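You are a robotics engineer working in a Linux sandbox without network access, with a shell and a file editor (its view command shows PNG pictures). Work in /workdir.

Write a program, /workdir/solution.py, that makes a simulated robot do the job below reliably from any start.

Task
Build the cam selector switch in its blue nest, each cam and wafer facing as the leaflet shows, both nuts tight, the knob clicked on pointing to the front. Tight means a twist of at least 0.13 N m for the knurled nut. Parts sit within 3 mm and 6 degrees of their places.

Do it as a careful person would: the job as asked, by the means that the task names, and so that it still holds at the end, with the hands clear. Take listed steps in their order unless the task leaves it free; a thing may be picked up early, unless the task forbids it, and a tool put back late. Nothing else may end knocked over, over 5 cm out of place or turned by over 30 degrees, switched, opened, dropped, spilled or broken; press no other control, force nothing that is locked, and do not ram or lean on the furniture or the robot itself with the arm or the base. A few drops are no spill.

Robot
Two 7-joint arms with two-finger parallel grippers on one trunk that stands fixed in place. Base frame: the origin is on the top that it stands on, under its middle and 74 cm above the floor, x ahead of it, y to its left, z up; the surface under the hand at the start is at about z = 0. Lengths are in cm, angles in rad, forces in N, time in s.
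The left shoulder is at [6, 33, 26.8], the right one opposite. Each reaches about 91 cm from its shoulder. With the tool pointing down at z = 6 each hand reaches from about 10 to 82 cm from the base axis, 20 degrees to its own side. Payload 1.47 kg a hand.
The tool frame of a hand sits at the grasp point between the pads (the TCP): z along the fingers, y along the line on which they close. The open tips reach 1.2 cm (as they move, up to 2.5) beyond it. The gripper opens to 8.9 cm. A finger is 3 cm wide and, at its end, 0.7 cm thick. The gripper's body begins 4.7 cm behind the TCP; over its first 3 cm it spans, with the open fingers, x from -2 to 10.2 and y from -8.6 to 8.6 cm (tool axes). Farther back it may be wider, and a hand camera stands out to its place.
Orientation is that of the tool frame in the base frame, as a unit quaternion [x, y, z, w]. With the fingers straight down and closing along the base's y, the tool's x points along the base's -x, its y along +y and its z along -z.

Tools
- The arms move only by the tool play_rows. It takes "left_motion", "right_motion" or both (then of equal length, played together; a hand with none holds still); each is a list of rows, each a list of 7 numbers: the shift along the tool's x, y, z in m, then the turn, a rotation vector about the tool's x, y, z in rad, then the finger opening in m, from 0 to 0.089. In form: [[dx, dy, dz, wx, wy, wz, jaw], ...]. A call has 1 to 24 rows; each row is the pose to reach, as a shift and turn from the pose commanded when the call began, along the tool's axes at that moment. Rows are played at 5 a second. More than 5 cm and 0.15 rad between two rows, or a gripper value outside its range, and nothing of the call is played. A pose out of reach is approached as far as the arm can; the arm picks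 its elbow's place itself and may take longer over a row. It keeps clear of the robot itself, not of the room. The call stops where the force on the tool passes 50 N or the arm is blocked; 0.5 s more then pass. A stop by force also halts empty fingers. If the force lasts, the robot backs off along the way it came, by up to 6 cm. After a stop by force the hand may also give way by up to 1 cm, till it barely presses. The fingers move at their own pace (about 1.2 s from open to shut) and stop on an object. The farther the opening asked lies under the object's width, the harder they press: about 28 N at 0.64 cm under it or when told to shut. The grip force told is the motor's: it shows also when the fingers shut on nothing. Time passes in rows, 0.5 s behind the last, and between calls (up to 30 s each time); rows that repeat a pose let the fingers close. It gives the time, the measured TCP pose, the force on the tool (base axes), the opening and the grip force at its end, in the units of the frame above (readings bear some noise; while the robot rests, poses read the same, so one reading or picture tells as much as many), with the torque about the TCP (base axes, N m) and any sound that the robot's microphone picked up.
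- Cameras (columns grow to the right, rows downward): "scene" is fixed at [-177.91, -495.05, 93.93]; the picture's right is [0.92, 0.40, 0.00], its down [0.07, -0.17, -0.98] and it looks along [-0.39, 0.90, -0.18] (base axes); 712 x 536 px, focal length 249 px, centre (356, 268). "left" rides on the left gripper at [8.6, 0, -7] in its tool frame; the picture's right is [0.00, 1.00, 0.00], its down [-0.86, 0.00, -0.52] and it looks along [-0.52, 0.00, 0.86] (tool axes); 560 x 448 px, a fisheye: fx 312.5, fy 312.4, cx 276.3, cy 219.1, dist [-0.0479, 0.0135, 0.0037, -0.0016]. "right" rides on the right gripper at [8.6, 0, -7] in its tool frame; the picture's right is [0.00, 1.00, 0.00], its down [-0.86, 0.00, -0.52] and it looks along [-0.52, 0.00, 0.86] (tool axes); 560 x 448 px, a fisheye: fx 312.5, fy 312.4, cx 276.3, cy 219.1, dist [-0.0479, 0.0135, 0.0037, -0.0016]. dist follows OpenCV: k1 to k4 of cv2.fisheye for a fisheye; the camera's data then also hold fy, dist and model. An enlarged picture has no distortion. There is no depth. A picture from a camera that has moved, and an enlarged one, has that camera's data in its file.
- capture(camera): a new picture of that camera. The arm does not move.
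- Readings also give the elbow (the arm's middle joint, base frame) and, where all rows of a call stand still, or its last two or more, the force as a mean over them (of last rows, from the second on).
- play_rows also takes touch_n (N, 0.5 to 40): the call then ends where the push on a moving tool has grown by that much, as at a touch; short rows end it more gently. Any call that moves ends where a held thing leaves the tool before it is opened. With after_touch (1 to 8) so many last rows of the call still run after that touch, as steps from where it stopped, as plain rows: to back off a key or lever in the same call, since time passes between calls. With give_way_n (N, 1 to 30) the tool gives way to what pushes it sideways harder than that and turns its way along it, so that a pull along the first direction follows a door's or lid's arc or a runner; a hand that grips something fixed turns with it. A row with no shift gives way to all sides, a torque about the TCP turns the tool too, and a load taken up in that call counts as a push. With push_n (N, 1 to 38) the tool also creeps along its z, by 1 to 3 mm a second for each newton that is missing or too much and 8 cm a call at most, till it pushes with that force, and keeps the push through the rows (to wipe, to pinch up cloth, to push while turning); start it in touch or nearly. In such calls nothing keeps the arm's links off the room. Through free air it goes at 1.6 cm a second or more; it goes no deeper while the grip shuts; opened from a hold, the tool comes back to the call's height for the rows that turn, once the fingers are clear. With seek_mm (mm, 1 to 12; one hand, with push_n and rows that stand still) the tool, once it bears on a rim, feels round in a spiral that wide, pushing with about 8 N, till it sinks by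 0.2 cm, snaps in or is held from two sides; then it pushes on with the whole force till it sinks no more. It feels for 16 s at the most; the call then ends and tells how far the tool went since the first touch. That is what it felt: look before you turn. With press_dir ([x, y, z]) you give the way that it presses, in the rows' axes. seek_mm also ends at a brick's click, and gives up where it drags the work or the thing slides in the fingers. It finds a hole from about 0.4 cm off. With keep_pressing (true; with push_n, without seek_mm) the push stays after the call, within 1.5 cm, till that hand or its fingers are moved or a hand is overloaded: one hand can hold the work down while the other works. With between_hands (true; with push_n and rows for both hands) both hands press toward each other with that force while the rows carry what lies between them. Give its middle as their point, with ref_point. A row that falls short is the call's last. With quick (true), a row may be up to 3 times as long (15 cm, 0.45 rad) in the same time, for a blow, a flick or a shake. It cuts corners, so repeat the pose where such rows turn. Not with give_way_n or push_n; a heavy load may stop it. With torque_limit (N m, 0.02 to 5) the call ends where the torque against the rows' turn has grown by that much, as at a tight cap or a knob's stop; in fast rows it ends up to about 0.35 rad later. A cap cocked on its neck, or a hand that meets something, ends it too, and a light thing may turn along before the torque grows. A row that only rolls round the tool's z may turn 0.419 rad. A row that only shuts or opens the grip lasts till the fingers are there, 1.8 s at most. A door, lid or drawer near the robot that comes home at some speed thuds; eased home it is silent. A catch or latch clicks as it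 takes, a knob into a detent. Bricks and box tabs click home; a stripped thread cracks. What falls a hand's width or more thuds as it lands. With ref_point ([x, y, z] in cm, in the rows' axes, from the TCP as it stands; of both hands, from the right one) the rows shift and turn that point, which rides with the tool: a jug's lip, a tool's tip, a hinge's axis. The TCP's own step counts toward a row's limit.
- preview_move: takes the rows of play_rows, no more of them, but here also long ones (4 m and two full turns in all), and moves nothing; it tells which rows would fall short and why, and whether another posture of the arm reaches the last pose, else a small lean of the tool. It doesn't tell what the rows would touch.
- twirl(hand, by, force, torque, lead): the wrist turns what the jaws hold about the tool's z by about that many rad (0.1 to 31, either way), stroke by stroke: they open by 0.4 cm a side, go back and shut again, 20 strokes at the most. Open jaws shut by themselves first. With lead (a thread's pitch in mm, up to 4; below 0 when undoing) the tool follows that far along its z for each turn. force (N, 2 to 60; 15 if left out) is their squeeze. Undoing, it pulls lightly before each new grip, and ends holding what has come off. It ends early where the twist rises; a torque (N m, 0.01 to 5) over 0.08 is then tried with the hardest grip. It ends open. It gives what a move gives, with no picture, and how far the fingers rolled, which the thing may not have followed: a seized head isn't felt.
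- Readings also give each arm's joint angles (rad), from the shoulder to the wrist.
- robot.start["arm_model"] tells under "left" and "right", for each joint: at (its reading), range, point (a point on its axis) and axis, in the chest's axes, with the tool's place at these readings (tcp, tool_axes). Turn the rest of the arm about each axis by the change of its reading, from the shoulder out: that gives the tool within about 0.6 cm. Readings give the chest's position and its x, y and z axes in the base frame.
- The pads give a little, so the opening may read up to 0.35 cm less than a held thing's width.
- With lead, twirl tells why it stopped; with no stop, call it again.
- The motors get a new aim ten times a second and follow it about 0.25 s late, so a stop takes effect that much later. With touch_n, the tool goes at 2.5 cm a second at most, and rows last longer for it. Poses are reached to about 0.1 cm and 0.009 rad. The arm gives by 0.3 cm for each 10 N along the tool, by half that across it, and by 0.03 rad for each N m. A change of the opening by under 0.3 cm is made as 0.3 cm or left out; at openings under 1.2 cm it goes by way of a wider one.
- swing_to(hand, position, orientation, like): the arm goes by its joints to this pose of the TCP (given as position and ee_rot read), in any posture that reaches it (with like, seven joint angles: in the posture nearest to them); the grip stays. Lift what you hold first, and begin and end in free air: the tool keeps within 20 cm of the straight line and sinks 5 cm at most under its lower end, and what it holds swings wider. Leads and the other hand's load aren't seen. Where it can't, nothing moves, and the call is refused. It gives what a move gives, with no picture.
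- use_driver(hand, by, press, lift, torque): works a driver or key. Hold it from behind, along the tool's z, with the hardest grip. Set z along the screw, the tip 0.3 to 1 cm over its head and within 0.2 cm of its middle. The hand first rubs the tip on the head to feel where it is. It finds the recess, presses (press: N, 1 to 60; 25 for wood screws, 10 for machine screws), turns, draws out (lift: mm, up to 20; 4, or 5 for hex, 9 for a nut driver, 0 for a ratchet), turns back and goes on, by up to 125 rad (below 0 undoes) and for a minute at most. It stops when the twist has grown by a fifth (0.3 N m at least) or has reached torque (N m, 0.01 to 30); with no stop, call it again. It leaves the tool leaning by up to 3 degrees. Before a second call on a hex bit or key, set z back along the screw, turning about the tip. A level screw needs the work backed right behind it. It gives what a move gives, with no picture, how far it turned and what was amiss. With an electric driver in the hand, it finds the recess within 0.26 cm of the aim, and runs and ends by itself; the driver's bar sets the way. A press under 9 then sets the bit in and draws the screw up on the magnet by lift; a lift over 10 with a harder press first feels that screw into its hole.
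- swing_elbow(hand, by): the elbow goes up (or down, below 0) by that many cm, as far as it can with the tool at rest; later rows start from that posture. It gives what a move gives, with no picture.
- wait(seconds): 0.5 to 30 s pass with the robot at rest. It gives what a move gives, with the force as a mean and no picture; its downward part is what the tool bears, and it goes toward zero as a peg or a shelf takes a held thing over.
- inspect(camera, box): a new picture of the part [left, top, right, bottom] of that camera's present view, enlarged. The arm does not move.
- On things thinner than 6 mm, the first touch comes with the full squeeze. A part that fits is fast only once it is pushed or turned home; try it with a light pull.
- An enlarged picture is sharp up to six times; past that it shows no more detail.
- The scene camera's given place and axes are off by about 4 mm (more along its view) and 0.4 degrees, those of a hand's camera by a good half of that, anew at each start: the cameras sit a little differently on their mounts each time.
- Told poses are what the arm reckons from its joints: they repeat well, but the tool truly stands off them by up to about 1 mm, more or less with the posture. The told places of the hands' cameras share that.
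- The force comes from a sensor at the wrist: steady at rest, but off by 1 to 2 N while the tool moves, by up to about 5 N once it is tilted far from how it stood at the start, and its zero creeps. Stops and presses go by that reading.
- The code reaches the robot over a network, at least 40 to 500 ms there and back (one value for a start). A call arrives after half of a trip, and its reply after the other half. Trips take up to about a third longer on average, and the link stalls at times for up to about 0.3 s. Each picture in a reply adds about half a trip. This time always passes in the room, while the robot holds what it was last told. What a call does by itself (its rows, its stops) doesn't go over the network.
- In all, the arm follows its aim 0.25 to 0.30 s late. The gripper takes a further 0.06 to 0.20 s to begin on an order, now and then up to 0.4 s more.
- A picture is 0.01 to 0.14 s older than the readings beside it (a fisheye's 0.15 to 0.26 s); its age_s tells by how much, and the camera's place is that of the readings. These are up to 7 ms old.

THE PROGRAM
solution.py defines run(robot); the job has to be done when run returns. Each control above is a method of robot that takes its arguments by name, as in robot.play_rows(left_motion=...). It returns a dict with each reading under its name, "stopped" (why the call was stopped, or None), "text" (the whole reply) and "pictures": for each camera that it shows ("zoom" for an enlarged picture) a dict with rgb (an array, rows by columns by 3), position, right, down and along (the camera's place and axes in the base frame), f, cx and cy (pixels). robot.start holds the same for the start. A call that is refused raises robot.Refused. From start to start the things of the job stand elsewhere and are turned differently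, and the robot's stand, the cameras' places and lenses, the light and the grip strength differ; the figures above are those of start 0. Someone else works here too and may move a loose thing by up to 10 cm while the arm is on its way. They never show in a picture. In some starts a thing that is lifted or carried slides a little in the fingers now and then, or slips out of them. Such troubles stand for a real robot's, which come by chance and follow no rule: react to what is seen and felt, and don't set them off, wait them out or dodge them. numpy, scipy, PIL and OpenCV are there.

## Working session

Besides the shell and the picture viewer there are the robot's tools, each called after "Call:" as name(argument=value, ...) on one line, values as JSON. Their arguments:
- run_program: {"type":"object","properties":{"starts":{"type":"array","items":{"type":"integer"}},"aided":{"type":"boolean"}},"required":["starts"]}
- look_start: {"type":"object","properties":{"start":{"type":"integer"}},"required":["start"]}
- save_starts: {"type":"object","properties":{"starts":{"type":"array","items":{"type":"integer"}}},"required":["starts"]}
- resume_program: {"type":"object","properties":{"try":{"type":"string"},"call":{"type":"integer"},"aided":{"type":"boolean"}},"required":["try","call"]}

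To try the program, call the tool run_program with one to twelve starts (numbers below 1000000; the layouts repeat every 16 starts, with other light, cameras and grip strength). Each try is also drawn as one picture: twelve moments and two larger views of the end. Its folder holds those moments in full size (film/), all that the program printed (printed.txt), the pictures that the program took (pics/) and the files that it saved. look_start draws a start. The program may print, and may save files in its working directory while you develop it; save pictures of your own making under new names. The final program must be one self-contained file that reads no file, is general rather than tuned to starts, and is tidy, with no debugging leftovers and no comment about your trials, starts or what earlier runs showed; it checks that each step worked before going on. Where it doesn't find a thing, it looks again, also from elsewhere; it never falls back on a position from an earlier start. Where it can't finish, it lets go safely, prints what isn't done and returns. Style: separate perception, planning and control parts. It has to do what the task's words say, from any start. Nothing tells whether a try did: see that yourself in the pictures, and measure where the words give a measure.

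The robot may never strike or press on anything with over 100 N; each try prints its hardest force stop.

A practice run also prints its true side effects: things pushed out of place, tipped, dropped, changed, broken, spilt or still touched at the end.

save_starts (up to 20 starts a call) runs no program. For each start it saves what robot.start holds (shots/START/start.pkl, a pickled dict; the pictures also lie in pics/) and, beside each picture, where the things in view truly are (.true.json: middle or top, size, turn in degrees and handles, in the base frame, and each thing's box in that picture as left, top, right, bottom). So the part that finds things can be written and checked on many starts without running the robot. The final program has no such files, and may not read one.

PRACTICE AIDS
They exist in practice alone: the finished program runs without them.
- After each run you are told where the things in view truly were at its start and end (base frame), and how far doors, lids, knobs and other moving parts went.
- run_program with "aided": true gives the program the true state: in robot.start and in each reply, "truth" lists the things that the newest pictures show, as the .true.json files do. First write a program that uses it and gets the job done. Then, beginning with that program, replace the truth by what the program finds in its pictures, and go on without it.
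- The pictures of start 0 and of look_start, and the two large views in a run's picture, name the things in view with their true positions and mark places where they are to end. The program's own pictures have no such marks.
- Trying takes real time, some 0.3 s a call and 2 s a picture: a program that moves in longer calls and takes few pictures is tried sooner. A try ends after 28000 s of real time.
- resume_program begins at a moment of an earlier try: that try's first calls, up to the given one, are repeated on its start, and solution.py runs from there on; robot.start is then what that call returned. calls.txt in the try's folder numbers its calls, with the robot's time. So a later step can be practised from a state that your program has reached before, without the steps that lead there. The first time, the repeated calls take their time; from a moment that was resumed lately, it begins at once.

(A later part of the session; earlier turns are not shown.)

```bash
cd /workdir; cat dev/src/30_kin.py dev/src/32_plan.py
```

```text
# ======================================================================================
# Planning
# ======================================================================================


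class Kinematics:
    """One arm with its elbow up and its wrist unflipped: a ball shoulder, an offset elbow and an offset wrist."""

    UPPER, FORE, HAND = np.array([5.25, 0, 29.3]), np.array([-7.75, 0, 34.25]), np.array([-7.6, 0, 24.68])
    FLANGE = np.diag([-1.0, -1.0, 1.0])
    # Balls that cover the hand, as x, y, z in the tool frame and a radius.
    BALLS = np.array([(0, 0, 0, 1.0), (0, 4, -7, 4.8), (0, -4, -7, 4.8), (8.6, 0, -7, 2.8), (0, 0, -16, 5.0),
                      (0, 0, -24.7, 5.5)])

    def __init__(self, start, hand):
        model = start["arm_model"][hand]
        self.shoulder = np.add(start["chest position"], model["point"][0])
        self.limits = np.array(model["range"])
        sense = np.sign(model["axis"][0][2])
        self.senses = np.array([sense, 1, sense, 1, sense, 1, sense])
        x, y, z = self.shoulder
        # The robot itself, with the other arm parked, as upright capsules: x, y, bottom, top and radius.
        self.body = np.array([(x, y, 0, z, 6), (x, y, z, z, 10), (0, 0, 0, 6, 5.5), (-3, 0, 0, 70, 3.5),
                              (x, -y, 0, z, 6), (x, -y, z, z, 14.5), (x, -y, z, z + 15, 10)])

    def forward(self, joints):
        """Elbows, wrists and tool poses for rows of joint angles."""
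        angles = np.atleast_2d(joints) * self.senses
        turns = [rot_z(angles[:, 0])]
        for i in range(1, 7):
            turns.append(turns[-1] @ (rot_y if i % 2 else rot_z)(angles[:, i]))
        elbows = self.shoulder + turns[2] @ self.UPPER
        wrists = elbows + turns[3] @ self.FORE
        tools = np.tile(np.eye(4), (len(angles), 1, 1))
        tools[:, :3, :3], tools[:, :3, 3] = turns[6] @ self.FLANGE, wrists + turns[5] @ self.HAND
        return elbows, wrists, tools

    def tool_at(self, joints):
        return self.forward(joints)[2][0]

    def clearance(self, joints):
        """How far the hand and the forearm stay from the rest of the robot, for rows of joint angles."""
        elbows, wrists, tools = self.forward(joints)
        hand = np.einsum("nij,kj->nki", tools[:, :3, :3], self.BALLS[:, :3]) + tools[:, None, :3, 3]
        balls = np.concatenate([hand, np.stack([wrists, (2 * wrists + elbows) / 3], 1)], 1)[:, :, None]
        across = np.linalg.norm(balls[..., :2] - self.body[:, :2], axis=-1)
        beyond = balls[..., 2] - np.clip(balls[..., 2], self.body[:, 2], self.body[:, 3])
        return (np.hypot(across, beyond) - self.body[:, 4] - np.r_[self.BALLS[:, 3], 5.5, 5.5][:, None]).min((1, 2))

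    def foot_room(self, tool, opening):
        """How far the hand, coming in along its axis, stays out of the zones that the robot keeps round its pillars."""
        x, y, _ = self.shoulder
        feet = np.array([(x + 1.6 * i, y * j, 6.9) for i in SIDES for j in SIDES])
        tips = [(0.53 * i, (opening / 2 + 0.1) * j, tip_reach(opening) - 1.54 - back)
                for i in SIDES for j in SIDES for back in range(7)]
        return min(np.linalg.norm(apply(tool, tips)[:, None] - feet, axis=2).min() - 8.46,
                   np.linalg.norm((apply(tool, (0, 0, -12)) - feet)[:, :2], axis=1).min() - 12.1)

    def postures(self, tool):
        """The postures that reach the tool pose, for a grid of angles of the last joint."""
        roll = np.linspace(-3.0, 3.0, 121)
        hand = tool[:3, :3] @ self.FLANGE @ rot_z(-roll)
        span = tool[:3, 3] - hand @ self.HAND - self.shoulder
        upper, fore = np.linalg.norm(self.UPPER), np.linalg.norm(self.FORE)
        cosine = ((span ** 2).sum(1) - upper ** 2 - fore ** 2) / (2 * upper * fore)
        elbow = (np.arccos(np.clip(cosine, -1, 1)) + np.arctan2(self.UPPER[0], self.UPPER[2])
                 - np.arctan2(self.FORE[0], self.FORE[2]))
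        in_fore, in_hand = rot_y(-elbow) @ self.UPPER + self.FORE, np.einsum("nji,nj->ni", hand, span)
        sine = -in_hand[:, 1] / in_fore[:, 0]
        turn = np.arcsin(np.clip(sine, -1, 1))
        bend = wrap(np.arctan2(in_fore[:, 0] * np.cos(turn), in_fore[:, 2]) - np.arctan2(in_hand[:, 0], in_hand[:, 2]))
        ball = hand @ rot_y(-bend) @ rot_z(-turn) @ rot_y(-elbow)
        solved = (np.abs(cosine) < 1) & (np.abs(sine) < 0.97) & (bend > -0.2)
        found = np.vstack([np.c_[np.arctan2(s * ball[:, 1, 2], s * ball[:, 0, 2]),
                                 s * np.arccos(np.clip(ball[:, 2, 2], -1, 1)),
                                 np.arctan2(s * ball[:, 2, 1], -s * ball[:, 2, 0]),
                                 elbow, turn, bend, roll][solved] for s in SIDES]) * self.senses
        return found[(self.margins(found).min(1) > 0.04) & (np.abs(found[:, [0, 2]]).max(1) < 2.6)]

    def margins(self, joints):
        return np.minimum(joints - self.limits[:, 0], self.limits[:, 1] - joints)

    def strain(self, joints):
        """How awkward postures are: joints near their ends, a stretched or swung elbow, little room to the body."""
        wanted = np.array([0.5, 0.3, 0.5, 0.25, 0.3, 0.3, 0.4])
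        cramped = (np.maximum(1 - self.margins(joints) / wanted, 0) ** 2).sum(1)
        elbows, wrists, _ = self.forward(joints)
        sideways = unit(np.cross(wrists - self.shoulder, (0, 0, 1)))
        swung = ((elbows - self.shoulder) * sideways).sum(1) / 10
        low = np.maximum(38 - elbows[:, 2], 0) / 5
        stretched = np.maximum(0.8 - joints[:, 3], 0) / 0.15
        wound = (joints[:, 0] ** 2 + joints[:, 2] ** 2) / 8
        room = self.clearance(joints)
        close = np.maximum(2 - room, 0) ** 2 + 100 * (room < -0.2)
        return 8 * cramped + swung ** 2 + low ** 2 + stretched ** 2 + wound + 1.5 * close

    def site_postures(self, tools, near):
        """Postures for the first tool pose from which the others follow smoothly, with costs; the best come first."""
        first = last = self.postures(tools[0])
        if not len(first):
            return []
        cost = self.strain(first)
        for tool in tools[1:]:
            following = self.postures(tool)
            if not len(following):
                return []
            last = following[np.linalg.norm(last[:, None] - following, axis=2).argmin(1)]
            cost = np.maximum(cost, self.strain(last)) + 100 * (np.abs(last - first).max(1) > 1.1)
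        cost = cost + 0.1 * np.abs(first - near).sum(1)
        chosen = []
        for i in np.argsort(cost):
            if cost[i] < 16 and all(np.abs(first[i] - other).max() > 0.6 for _, other in chosen):
                chosen.append((cost[i], first[i]))
        return chosen[:3]

    def raised_posture(self, azimuth, roll=0.0, reach=0.0):
        """The hand upright and high over the bench, at that bearing from the shoulder."""
        return np.array([azimuth * self.senses[0], reach - 0.45, 0, 2.3 - reach, 0, np.pi - 1.85, roll])

    def azimuth(self, joints):
        x, y, _ = self.forward(joints)[1][0] - self.shoulder
        return np.arctan2(y, x)


class Router:
    """Finds ways to a posture on which the hand and its load, given by their outline, stay clear."""

    FLOOR = 3.2                # the least height at which anything passes over the bench

    def __init__(self, kinematics, outline, things):
        self.kinematics, self.outline = kinematics, outline
        self.leaflets = [thing for thing in things if thing.kind == "leaflet"]
        # What can be passed over, as upright cylinders: x, y, radius and top.
        self.humps = np.reshape([(*thing.pose[:2, 3], thing.shape.radius + 2,
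                                  apply(thing.pose, thing.shape.corners)[:, 2].max() + 1.4)
                                 for thing in things if thing.kind not in TALL], (-1, 4))
        self.refused = []      # swings, as start and end, that the robot would not make

    def _headroom(self, tool):
        """How far the outline is above the least height at which it may pass that place."""
        points = apply(tool, self.outline)
        over = np.linalg.norm(points[:, None, :2] - self.humps[:, :2], axis=2) < self.humps[:, 2]
        return (points[:, 2] - (over * self.humps[:, 3]).max(1, initial=self.FLOOR)).min()

    def _meets_leaflet(self, points, margin):
        return any(thing.shape.distance(apply(inverse(thing.pose), points)).min() < margin for thing in self.leaflets)

    def low_ways(self, start, end, first, last):
        """Ways from the first tool pose to the last, as low as may be; the shortest and lowest come first.

        The load stays level on them, and turns the way round that it would in a swing between the two postures.
        """
        swing = [first, *self.kinematics.forward(np.linspace(start, end, 24))[2], last]
        yaws = np.unwrap([yaw_of(tool @ DOWN) for tool in swing])
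        turn, chord = yaws[-1] - yaws[0], last[:3, 3] - first[:3, 3]
        tilt = untwist(inverse(first) @ level(yaw=-turn) @ last) * (0, 0, 0, 1, 1, 1)
        aside = unit(np.cross(chord, (0, 0, 1)))
        rated = []
        for bulge, pace in itertools.product((0, 4, -4, 8, -8, 13, -13), (1, 0.5, 2)):
            way = [frame(first[:3, 3] + share * chord + bulge * np.sin(np.pi * share) * aside,
                         rot_z(turn * share ** pace) @ (first @ twist(share * tilt))[:3, :3])
                   for share in np.linspace(0, 1, 20)]
            heights = ndimage.maximum_filter1d([tool[2, 3] - self._headroom(tool) for tool in way], 3)
            way = [raised(tool, height - tool[2, 3]) for tool, height in zip(way, heights)] + [last]
            legs = np.linalg.norm(np.diff([tool[:3, 3] for tool in way], axis=0), axis=1)
            rated.append((legs @ (1 + heights / 10) + (pace != 1), way))
        for _, way in sorted(rated, key=lambda pair: pair[0]):
            if (not self._meets_leaflet(np.vstack([apply(tool, self.outline) for tool in way]), 0.9)
                    and all(len(self.kinematics.postures(tool)) for tool in way[::2])):
                yield way

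    def _is_clear(self, start, end):
        if any(np.abs(start - a).max() < 0.25 and np.abs(end - b).max() < 0.05 for a, b in self.refused):
            return False
        joints = np.linspace(start, end, 24)
        _, wrists, tools = self.kinematics.forward(joints)
        path, room = tools[:, :3, 3], self.kinematics.clearance(joints)
        chord = path[-1] - path[0]
        nearest = path[0] + np.clip((path - path[0]) @ chord / (chord @ chord + 1e-9), 0, 1)[:, None] * chord
        return (np.linalg.norm(path - nearest, axis=1).max() < 17 and path[:, 2].min() > path[[0, -1], 2].min() - 3
                and room.min() > min(2.0, room[0], room[-1]) - 0.3 and not self._meets_leaflet(wrists, 8)
                and not self._meets_leaflet(np.vstack([apply(tool, self.outline) for tool in tools]), 1)
                and min(map(self._headroom, tools)) > 1)

    def route(self, start, end):
        """The postures to swing to, one after another, or None."""
        if self._is_clear(start, end):
            return [end]
        first, last = self.kinematics.azimuth(start), self.kinematics.azimuth(end)
        stops = [start, end] + [self.kinematics.raised_posture(azimuth, roll)
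                                for azimuth in (first, last, (first + last) / 2, 0.0)
                                for roll in (start[6], end[6], 0.0)]
        lengths = np.array([[1.5 + np.abs(a - b).max() + 0.2 * np.abs(a - b).sum() for b in stops] for a in stops])
        while True:
            distances, before = csgraph.dijkstra(lengths, indices=0, return_predecessors=True)
            if distances[1] > 999:
                return None
            chain = [1]
            while chain[0]:
                chain.insert(0, before[chain[0]])
            blocked = [(a, b) for a, b in zip(chain, chain[1:]) if not self._is_clear(stops[a], stops[b])]
            if not blocked:
                return [stops[i] for i in chain[1:]]
            lengths[tuple(np.transpose(blocked))] = 1000


@dataclass
class Step:
    """One picture of the leaflet: a part and its seat, in the frame of the nest (the base) or of the base."""
    name: str
    seat: np.ndarray
    turns: int = 1             # in how many yaws round the circle it may go on


PLATE_SEAT = DECK_TOP + 4 * LAYER
STEPS = [Step("base", level(z=NEST_TOP))]
for layer, (colour, lobe) in enumerate([("red", -0.5), ("yellow", 1.0), ("blue", 0.5), ("green", 0.0)]):
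    STEPS += [Step(f"{colour} cam", level(z=DECK_TOP + layer * LAYER, yaw=lobe * np.pi)),
              Step("wafer", level(z=DECK_TOP + layer * LAYER))]
STEPS += [Step("plate", level(z=PLATE_SEAT), 2),
          *[Step("nut", level(i * STUD_X, 0, PLATE_SEAT + PLATE_THICKNESS), 4) for i in SIDES],
          Step("knob", level(z=PLATE_SEAT + 1.56))]

# By kind: the highest and the lowest point over the seat's frame at which a part may catch on its way down,
# and how far above its seat it comes to rest by itself.
DESCENTS = {"base": (2.4, 2.4, 0), "cam": (SHAFT_TOP, SHAFT_TOP, 0), "wafer": (SHAFT_TOP, STUD_TOP, 0),
            "plate": (SHAFT_TOP, STUD_TOP, 0), "nut": (STUD_TOP, STUD_TOP, 0.55), "knob": (SHAFT_TOP, SHAFT_TOP, 0.1)}

TRANSIT = 20.0                 # the TCP's height between places


@dataclass(eq=False)
class Grasp:
    hold: np.ndarray           # the tool's pose in the part's frame
    width: float
    opening: float             # that of the fingers as they come in
    lean: float
    cost: float

    @property
    def release(self):
        return min(max(self.width + 0.5, 1.6), WIDEST)


# By kind, the grips: their yaws in degrees, the band of heights where the pads may bear, and a cost.
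# At yaw 0 the fingers close along the part's y.
GRIPS = {"base": [((0,), SHAFT_TOP - 2.8, SHAFT_TOP - 0.3, 0), ((90,), STUD_TOP, SHAFT_TOP - 0.3, 3)],
         "cam": [((-30, -22.5, -7.5, 7.5, 22.5, 30), 0, CAM_HEIGHT, 0), ((90,), 0, CAM_HEIGHT, 4),
                 ((45, 60, 75, 105, 120, 135), 0, CAM_HEIGHT, 14)],
         "wafer": [((0,), 0, LAYER, 0), ((90,), 0, LAYER, 5)],
         "plate": [((0,), 0, 0.83, 0), ((75, 90, 105), PLATE_THICKNESS + 0.05, 1.42, 3)],
         "nut": [(range(0, 180, 30), 0.15, NUT_HEIGHT, 0)],
         "knob": [((81, 99), 0.4, KNOB_HEIGHT, 0), ((45, 63, 117, 135), 0.4, KNOB_HEIGHT, 0.6)]}


def grasps_of(kind):
    """The ways to take a kind of part, upright or leaning, in the middle of the pads or off it."""
    grasps = []
    for yaws, floor, top, cost in GRIPS[kind]:
        for yaw in np.radians([degrees + half for degrees in yaws for half in (0, 180)]):
            points = SHAPES[kind].cloud @ rot_z(yaw)
            across = points[(np.abs(points[:, 0]) < 1.5) & (points[:, 2] > floor), 1]
            width, middle = np.ptp(across), (across.min() + across.max()) / 2
            for lean, shift, tips in itertools.product(np.arange(-5, 7) / 10, (0, 0.45, -0.45, 0.9, -0.9), (0.2, 0.4)):
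                height = floor + tips + 1.5 * abs(np.sin(lean)) - shift * np.sin(lean)
                hold = (level(yaw=yaw) @ level(0, middle, height) @ DOWN @ frame(rotation=rot_y(-lean))
                        @ level(-shift, 0, -tip_reach(width)))
                if top - height > 0.3:
                    risk = 6 * max(0, 0.8 - (top - height)) + 2 * tips + 15 * abs(lean) + 3 * abs(shift)
                    grasps.append(Grasp(hold, width, np.clip(width + 1.0, 2.0, WIDEST), lean, cost + risk))
    return sorted(grasps, key=lambda grasp: grasp.cost)


GRASPS = {kind: grasps_of(kind) for kind in GRIPS}


def centred(hold, planned):
    """The tool's pose in a part's frame, once the closing fingers have drawn the part into their middle."""
    return hold @ level(y=hold[:3, 1] @ (planned[:3, 3] - hold[:3, 3]))


def backed(tool, distance):
    return tool @ level(z=-distance)


def at_transit(tool):
    """The tool drawn back along its own axis to the height for travelling."""
    return backed(tool, max(0.0, TRANSIT - tool[2, 3]) / max(-tool[2, 2], 0.5))


class Room:
    """The space that the gripper takes as it comes in along its axis and closes or opens."""

    def __init__(self, width, opening):
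        fingers = np.c_[finger_boxes(width), finger_boxes(opening)].reshape(-1, 2, 3, 2)
        others = np.reshape([PALM, CAMERA_BOX, WRIST_BOX], (-1, 3, 2))
        self.low = np.r_[fingers.min((1, 3)), others.min(2)]
        self.high = np.r_[fingers.max((1, 3)), others.max(2)]
        self.low[:, 2] = -22.0
        self.corners = np.array([corner for low, high in zip(self.low, self.high)
                                 for corner in itertools.product(*zip(low, high))])

    def _gaps(self, points):
        outside = np.maximum(self.low - points[:, None], points[:, None] - self.high)
        return (np.linalg.norm(np.maximum(outside, 0), axis=2) + np.minimum(outside.max(2), 0)).min(1)

    def _distance(self, tool, thing):
        gap = min(self._gaps(apply(inverse(tool) @ thing.pose, thing.shape.cloud)).min(),
                  thing.shape.distance(apply(inverse(thing.pose) @ tool, self.corners)).min())
        return gap - 1.0 * (thing.kind == "leaflet")

    def nearest(self, tool, things):
        """The least distance to the bench and the things, and the thing at that distance."""
        rough = self._gaps(apply(inverse(tool), [apply(thing.pose, thing.shape.middle) for thing in things]))
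        gaps = [(self._distance(tool, thing), thing) for thing, gap in zip(things, rough) if gap < thing.shape.extent + 1.5]
        return min(gaps + [(apply(tool, self.corners)[:, 2].min() + 0.25, None)], key=lambda gap: gap[0])


def release_height(room, tool, things):
    """How far above its pose the tool has to stay to let go clear of the things, and the gap it then has."""
    for lift in np.arange(0, 1.01, 0.1):
        gap = room.nearest(raised(tool, lift), things)[0]
        if gap > 0.12:
            return lift, gap
    return None, 0.0


@dataclass
class Transfer:
    arm: object
    part: Thing
    grasp: Grasp
    target: np.ndarray
    cost: float


class Planner:
    """Chooses the arm, the grasp and the way for each move of a part."""

    def __init__(self, scene, arms):
        self.scene, self.arms = scene, arms
        self.failed = []       # (arm, tool pose) where an arm did not get on

    def site_cost(self, arm, tools, near, spins=False):
        """The cost of working at the last of the tool poses, and the posture for the first."""
        cost = 0.0
        for other, tool in self.failed:
            if other is arm and apart(tool, tools[-1]) < 3:
                cost += 1.5 + 12 * (np.abs(tool - tools[-1])[:3, :3].max() < 0.08)
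        for strain, posture in arm.kinematics.site_postures(tools, near):
            rolled = np.c_[np.tile(posture[:6], (13, 1)), np.linspace(-3, 3, 13)]
            if not spins or arm.kinematics.clearance(rolled).min() > 1:
                return cost + strain, posture
        return np.inf, None

    def _grasps(self, part, steepest):
        """The part's grasps, the cheapest first; at a pillar the fingers open wider to stay out of its zone."""
        found = []
        for grasp in GRASPS[part.kind]:
            for opening in (grasp.opening, 6.0, 7.5, WIDEST):
                if opening >= grasp.opening and abs(grasp.lean) <= steepest:
                    room = self.arms[0].kinematics.foot_room(part.pose @ grasp.hold, opening)
                    cost = grasp.cost + 0.3 * (opening - grasp.opening) + 30 * max(0, 0.5 - room)
                    found += [replace(grasp, opening=opening, cost=cost)] * int(room > 0)
                    if room > 0.5:
                        break
        return sorted(found, key=lambda grasp: grasp.cost)

    def transfer(self, part, targets, dearest=70.0, steepest=1.0, spins=False, ignored=()):
        """The best way to bring the part to one of the target poses, or None; spins asks for room to roll there."""
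        others, best = self.scene.besides(part, *ignored), Transfer(None, part, None, None, dearest)
        for grasp in self._grasps(part, steepest):
            if grasp.cost > best.cost - 2:
                break
            pick = part.pose @ grasp.hold
            starts = [(arm, *self.site_cost(arm, [at_transit(pick), pick], arm.joints)) for arm in self.arms]
            starts = [(arm, grasp.cost + cost + 0.7 * arm.parked, posture) for arm, cost, posture in starts]
            if min(cost for _, cost, _ in starts) > best.cost - 1:
                continue
            gap = Room(grasp.width, grasp.opening).nearest(pick, others)[0]
            for target in targets if gap > 0.08 else ():
                place = target @ grasp.hold
                lift, last_gap = release_height(Room(grasp.width, grasp.release), place, others)
                for arm, cost, posture in starts if lift is not None else ():
                    cost += 12 * (max(0, 0.4 - gap) + max(0, 0.4 - last_gap)) + 5 * lift
                    if cost < best.cost:
                        cost += self.site_cost(arm, [raised(place, TRANSIT - place[2, 3]), place], posture, spins)[0]
                    if cost < best.cost:
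                        best = Transfer(arm, part, grasp, target, cost)
        return best if best.arm else None

    def free_places(self, part, near):
        """Poses for the part on open spots of the bench that both suit the arms and are near a pose."""
        points = at_height(np.mgrid[18:42:1.5, -48:48.1:1.5].reshape(2, -1).T, 0.1)
        berths = {"pillar": 15.5 - part.shape.radius, "pole": 4, "leaflet": 3, "base": 3}
        room = np.min([thing.shape.distance(apply(inverse(flattened(thing.pose)), points) * (1, 1, 0) + (0, 0, 0.1))
                       - berths.get(thing.kind, 0) for thing in self.scene.besides(part)], axis=0) - part.shape.radius
        cost = 10 * np.maximum(4 - room, 0) + np.linalg.norm(points[:, :2] - near[:2, 3], axis=1)
        places = []
        for _ in range(2):
            spot = points[cost.argmin()]
            places += [level(*spot[:2], 0, yaw_of(near) + k * np.pi / 4) for k in (0, 1, -1, 2, -2, 3, -3, 4)]
            cost += 100 * (np.linalg.norm(points - spot, axis=1) < 10)
        return places

    def set_down_places(self, arm):
        """The poses in which the arm can set its load on the bench; the best come first."""
        rated = []
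        for place in self.free_places(arm.load, arm.load_pose):
            tool = place @ arm.hold
            if Room(arm.grasp.width, arm.grasp.release).nearest(tool, self.scene.things)[0] > 0.1:
                rated.append((self.site_cost(arm, [at_transit(tool), tool], arm.joints)[0], place))
        return [place for cost, place in sorted(rated, key=lambda pair: pair[0]) if cost < np.inf]

    def lying_on(self, part, target):
        """The loose things that take the room which the part needs at its target."""
        return [thing for thing in self.scene.loose if thing is not part and apart(thing.pose, target) < 12
                and part.shape.distance(apply(inverse(target) @ thing.pose, thing.shape.cloud)).min() < 0.3]

    def relocation(self, part):
        """The transfer of the part to an open spot, or first that of a neighbour which keeps the fingers from it."""
        places = self.free_places(part, part.pose)
        plan = self.transfer(part, places)
        unhindered = self.transfer(part, places, plan.cost - 8 if plan else 70.0, ignored=self.scene.loose)
        if unhindered:
            grasp = unhindered.grasp
            _, nearest = Room(grasp.width, grasp.opening).nearest(part.pose @ grasp.hold, self.scene.besides(part))
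            if nearest in self.scene.loose:
                return self.transfer(nearest, self.free_places(nearest, nearest.pose)) or plan
        return plan
```

```bash
cd /workdir; cat dev/src/40_arm.py; cat dev/dbg.py dev/drop.py dev/env.py
```

```text
# ======================================================================================
# Control
# ======================================================================================


class Trouble(Exception):
    """A try at a step did not work; another one may."""


class Slip(Trouble):
    """A part got away from that arm."""

    def __init__(self, message, arm):
        super().__init__(message)
        self.arm = arm


class Lost(Exception):
    """The job cannot be finished."""


class Arm:
    """Moves one arm and takes its camera's pictures."""

    def __init__(self, robot, hand, kinematics, scene):
        self.robot, self.hand, self.side = robot, hand, 1 if hand == "left" else -1
        self.kinematics, self.scene, self.partner = kinematics, scene, None
        self.lens = robot.start["pictures"][hand]
        self.correction = np.eye(4)        # the camera's true pose in its told one
        self.parked = self.heard_snap = False
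        self.load = self.grasp = None      # the thing in the fingers, and how it was taken
        self.hold = None                   # the tool's pose in that thing's frame, as last measured
        self._read(robot.start)
        self.aim, self.jaw = self.tool, min(self.opening, WIDEST)

    @property
    def load_pose(self):
        return self.tool @ inverse(self.hold)

    def _read(self, reply):
        def own(name):
            return reply[f"{self.hand}_{name}"]

        self.tool = frame(own("position"), Rotation.from_quat(own("ee_rot")).as_matrix())
        self.joints, self.opening = np.array(own("joint angles")), own("finger_gap")
        self.force, self.moment = np.array(own("force")), np.array(own("moment"))
        self.stopped = reply.get("stopped")
        sounds = [line for line in reply.get("text", "").splitlines() if line.startswith("heard")]
        self.heard_snap |= any("snap" in line or "click" in line for line in sounds)
        self.reply, self.sounds = reply, sounds  # DBG

    def _arrive(self, reply, goal):
        """Keeps the commanded pose as the reference for the next rows, unless the tool ended somewhere else."""
        self._read(reply)
        miss, give = untwist(inverse(goal) @ self.tool), 0.035 * np.linalg.norm(self.force)
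        arrived = not self.stopped and np.linalg.norm(miss[:3]) < 0.6 + give and np.linalg.norm(miss[3:]) < 0.05
        log('    ', self.hand[0], 't %.1f' % self.reply['clock'], show(self.tool), 'miss', miss[:3], 'F', self.force, 'Mz', self.moment[2], 'gap', self.opening, self.stopped or ('' if arrived else 'NOT ARRIVED ' + self.reply['text'][:200].replace('\n', ' | ')), *self.sounds)  # DBG
        self.aim = goal if arrived else self.tool
        return arrived

    def _motion(self, rows):
        return {f"{self.hand}_motion": [[*map(float, np.r_[row[:3] / 100, row[3:]]), self.jaw / 100] for row in rows]}

    def _play(self, rows, **options):
        return self._arrive(self.robot.play_rows(**self._motion(rows), **options), self.aim @ twist(rows[-1]))

    # ---- straight moves

    def follow(self, goals, step=3.0, rest=0, **options):
        """Goes through the poses, so many cm a row, and rests so many rows; tells whether it got to the last."""
        poses = [self.aim, *goals]
        legs = np.array([untwist(inverse(a) @ b) for a, b in zip(poses, goals)])
        lengths = np.maximum(np.linalg.norm(legs[:, :3], axis=1) / step, np.linalg.norm(legs[:, 3:], axis=1) / 0.13)
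        marks = np.r_[0, np.cumsum(lengths + 1e-6)]
        places = np.interp(np.linspace(0, marks[-1], int(np.ceil(marks[-1])) + 1), marks, range(len(marks)))
        way = [poses[int(place)] @ twist(legs[int(place)] * (place % 1)) for place in places[1:-1]]
        way += [goals[-1]] * (1 + rest)
        return all(self._play([untwist(inverse(self.aim) @ pose) for pose in way[first:first + 24]], **options)
                   for first in range(0, len(way), 24))

    def move(self, goal, step=3.0, rest=0, **options):
        return self.follow([goal], step, rest, **options)

    def rise(self, height=TRANSIT):
        """Draws the hand back along its axis to that height."""
        if self.aim[2, 3] < height - 0.5:
            self.move(backed(self.aim, (height - self.aim[2, 3]) / max(-self.aim[2, 2], 0.5)))

    def roll(self, angle, sink=0.0, **options):
        """Turns about the tool's axis while going so far along it."""
        count = max(1, int(np.ceil(abs(angle) / 0.4)))
        self._play([np.array([0, 0, sink, 0, 0, angle]) * (k + 1) / count for k in range(count)], **options)

    def roll_to(self, angle):
        """Turns till the last joint stands at that angle, counted about the tool's axis."""
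        self.roll(angle - self.joints[6] * self.kinematics.senses[6])

    def set_jaw(self, opening):
        self.jaw = float(np.clip(opening, 0, WIDEST))
        self.move(self.aim, rest=1)

    def can_move(self, goals):
        """Whether straight moves through the goals stay in reach and clear of the robot itself."""
        rows = [untwist(inverse(self.aim) @ goal) for goal in goals]
        for before, row in zip(rows, rows[1:]):
            if np.linalg.norm(row[3:] - before[3:]) > np.pi:
                row[3:] -= 2 * np.pi * unit(row[3:])
        text = self.robot.preview_move(**self._motion(rows))["text"]
        if "every row is in reach" not in text: log('     preview', text[:300])  # DBG
        return "every row is in reach" in text

    # ---- swings

    def _swing(self, posture, goal):
        try:
            reply = self.robot.swing_to(hand=self.hand, position=goal[:3, 3].tolist(), like=posture.tolist(),
                                        orientation=Rotation.from_matrix(goal[:3, :3]).as_quat().tolist())
        except self.robot.Refused:
            import sys; log('     swing refused', show(goal), self.joints, posture, str(sys.exc_info()[1])[:300])  # DBG
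            return False
        log('     swing', posture, 'off', np.abs(posture - reply[self.hand + '_joint angles']).max().round(2))  # DBG
        return self._arrive(reply, goal)

    def _router(self):
        outline = Room(0, self.opening).corners
        if self.load:
            outline = np.r_[outline, apply(inverse(self.hold), self.load.shape.corners)]
        return Router(self.kinematics, outline, self.scene.things)

    def _swing_to(self, posture, goal):
        """Goes by clear swings to the tool pose, in that posture; tells whether it got there."""
        router = self._router()
        self.parked, self.stopped = False, None
        for _ in range(10):
            start = self.joints
            route = router.route(start, posture)
            if route is None or self.stopped:
                log('     no route', start, posture, self.stopped)  # DBG
                break
            last = len(route) == 1
            if not self._swing(route[0], goal if last else self.kinematics.tool_at(route[0])):
                router.refused.append((start, route[0]))
            elif last:
                return True
        return False

    def travel(self, *goals):
        """Swings to the first pose, in a posture from which straight moves lead on through the others."""
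        self.partner.park()
        self.rise()
        for _, posture in self.kinematics.site_postures(goals, self.joints):
            if self._swing_to(posture, goals[0]) and (len(goals) == 1 or self.can_move(goals[1:])):
                return True
            if self.stopped:
                break
        return False

    def carry(self, goal, onward):
        """Takes the load to a tool pose from which it can go on; low over the bench, where a fall does no harm."""
        for _, posture in self.kinematics.site_postures([goal, onward], self.joints)[:2]:
            for way in self._router().low_ways(self.joints, posture, self.aim, goal):
                if self.can_move(way + [onward]):
                    return self.follow(way, step=2.5)
        print('DBG high carry', self.load.name)
        return self.travel(raised(goal, max(2.0, TRANSIT - goal[2, 3])), goal, onward) and self.move(goal)

    def park(self):
        """Takes the arm out to its side."""
        if not self.parked:
            self.rise()
            posture = self.kinematics.raised_posture(1.4 * self.side, reach=0.8)
            self.parked = self._swing_to(posture, self.kinematics.tool_at(posture))

    # ---- pictures

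    def picture_from(self, data):
        return Picture(data, self.tool, self.opening, self.correction)

    def look(self):
        self.move(self.aim)
        return self.picture_from(self.robot.capture(camera=self.hand)["pictures"][self.hand])

    def zoom(self, points, border):
        """An enlarged picture of the square round these points."""
        local = apply(inverse(self.tool @ CAMERA_MOUNT @ self.correction), points)
        pixels = lens_pixels(self.lens, local)
        size = np.array(self.lens["rgb"].shape[1::-1])
        half = np.ptp(pixels, axis=0).max() / 2 + border * self.lens["f"] / np.linalg.norm(local.mean(0))
        half = np.clip(half, 45, size.min() / 2 - 1)
        middle = np.clip((pixels.min(0) + pixels.max(0)) / 2, half, size - 1 - half)
        corners = [int(round(v)) for v in (*(middle - half), *(middle + half))]
        return self.picture_from(self.robot.inspect(camera=self.hand, box=corners)["pictures"]["zoom"])


import pickle as _pk
np.set_printoptions(precision=3, suppress=True, linewidth=160)
def keep(pic, name, **extra):
    _pk.dump(dict(data=pic.data, tool=pic.tool, opening=pic.opening, correction=inverse(pic.told) @ pic.pose, **extra), open(name + '.pkl', 'wb'))
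def load(name):
    d = _pk.load(open(name, 'rb')); p = Picture(d['data'], d['tool'], d['opening'], d['correction']); p.extra = d; return p
def overlay(pic, items, others=(), scale=1):
    im = cv2.resize(pic.data['rgb'][:, :, ::-1].copy(), None, fx=scale, fy=scale, interpolation=cv2.INTER_CUBIC)
    for k, (shape, pose) in enumerate(items):
        pts, px, n = edge_samples(pic, shape, pose, others)
        for u in px:
            cv2.circle(im, tuple(((u + 0.5) * scale * 16 - 8).round().astype(int)), 14, [(255, 0, 255), (0, 255, 255), (255, 255, 0)][k % 3], -1, cv2.LINE_AA, 4)
    return im
def tile(ims, cols, path):
    h = max(i.shape[0] for i in ims); w = max(i.shape[1] for i in ims)
    W = np.zeros((h * ((len(ims) + cols - 1) // cols), w * cols, 3), np.uint8)
    for k, i in enumerate(ims): W[k // cols * h:k // cols * h + i.shape[0], k % cols * w:k % cols * w + i.shape[1]] = i
    cv2.imwrite(path, W)
def show(pose):
    if pose[2, 2] < -0.3: pose = pose @ DOWN
    return '[%.3f %.3f %.3f | yaw %.2f tilt %.2f %.2f]' % (*pose[:3, 3], np.degrees(yaw_of(pose)), np.degrees(pose[0, 2]), np.degrees(pose[1, 2]))
import os as _os
_LOG = open('log.txt', 'w') if not _os.path.exists('/workdir/dev/env.py') or _os.getcwd() != '/workdir' else None
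def log(*a):
    if _LOG: print(*a, file=_LOG, flush=True)
_SNAPS = [0]
def snap(name, pic, items, others=()):
    _SNAPS[0] += 1; name = 's%03d_%s' % (_SNAPS[0], name); log('     snap', name)
    oth = [o for o in others if not any(o[1] is i[1] for i in items)]
    im = cv2.resize(pic.data['rgb'][:, :, ::-1].copy(), None, fx=1, fy=1)
    for k, (shape, pose) in enumerate(items):
        pts, px, n = edge_samples(pic, shape, pose, [o for o in others if o[1] is not pose])
        for u in px: cv2.circle(im, tuple((u * 16).round().astype(int)), 14, [(255, 0, 255), (0, 255, 255), (255, 255, 0)][k % 3], -1, cv2.LINE_AA, 4)
    cv2.imwrite(name + '.jpg', im, [cv2.IMWRITE_JPEG_QUALITY, 92])
    nm = {id(v): k for k, v in SHAPES.items()}
    keep(pic, name, items=[(nm[id(s)], p) for s, p in items], others=[(nm[id(s)], p) for s, p in others])


# ---- practice harness: lets go of parts on the way, and saves the state for resuming
_follow, _motion0 = Arm.follow, Arm._motion
_DROP = dict(rng=None, open=False, done=[], builder=None, n=0)


def _drop_follow(self, goals, step=3.0, rest=0, **o):
    b = _DROP['builder']
    if self.load and step == 2.5 and len(goals) > 5 and len(b.scene.built) not in _DROP['done']:
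        _DROP['done'].append(len(b.scene.built))
        pts = np.array([g[:3, 3] for g in goals]); s = np.r_[0, np.cumsum(np.linalg.norm(np.diff(pts, axis=0), axis=1))]
        k = int(np.searchsorted(s, _DROP['rng'].uniform(min(5, s[-1]), s[-1])))
        _DROP['open'] = True
        _follow(self, goals[:k + 1], step)
        _DROP['open'] = False
        self.set_jaw(0)
        return False
    return _follow(self, goals, step, rest, **o)


def _drop_motion(self, rows):
    m = _motion0(self, rows)
    if _DROP['open'] and len(rows) < 24:
        for row in list(m.values())[0][-2:]:
            row[6] = min(self.grasp.width + 1.0, WIDEST) / 100
    return m


Arm.follow, Arm._motion = _drop_follow, _drop_motion
_recover0 = Builder._recover


def _save_recover(self, trouble):
    if isinstance(trouble, Slip):
        _DROP['n'] += 1
        things = {k: [(t.name, t.kind, t.pose) for t in getattr(self.scene, k)] for k in ('fixed', 'loose', 'built')}
        _pk.dump(dict(things=things, arms=[(a.correction, a.parked, a.jaw) for a in self.arms], hand=trouble.arm.hand,
                      clock=trouble.arm.reply['clock'], text=str(trouble), start=self.start0), open('state%02d.pkl' % _DROP['n'], 'wb'))
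        log('STATE', _DROP['n'], trouble.arm.reply['clock'])
    _recover0(self, trouble)


Builder._recover = _save_recover


def run(robot):
    _DROP['rng'] = np.random.default_rng(int(abs(np.sum(robot.start['left_position']) * 1000 + robot.start['pictures']['left']['rgb'][100, 100].sum())))
    b = _DROP['builder'] = Builder(robot)
    b.start0 = {k: v for k, v in robot.start.items()}
    b.run()
import glob, json
for _f in sorted(glob.glob('/workdir/dev/src/*.py')) + ['/workdir/dev/dbg.py']:
    exec(compile(open(_f).read(), _f, 'exec'))
```

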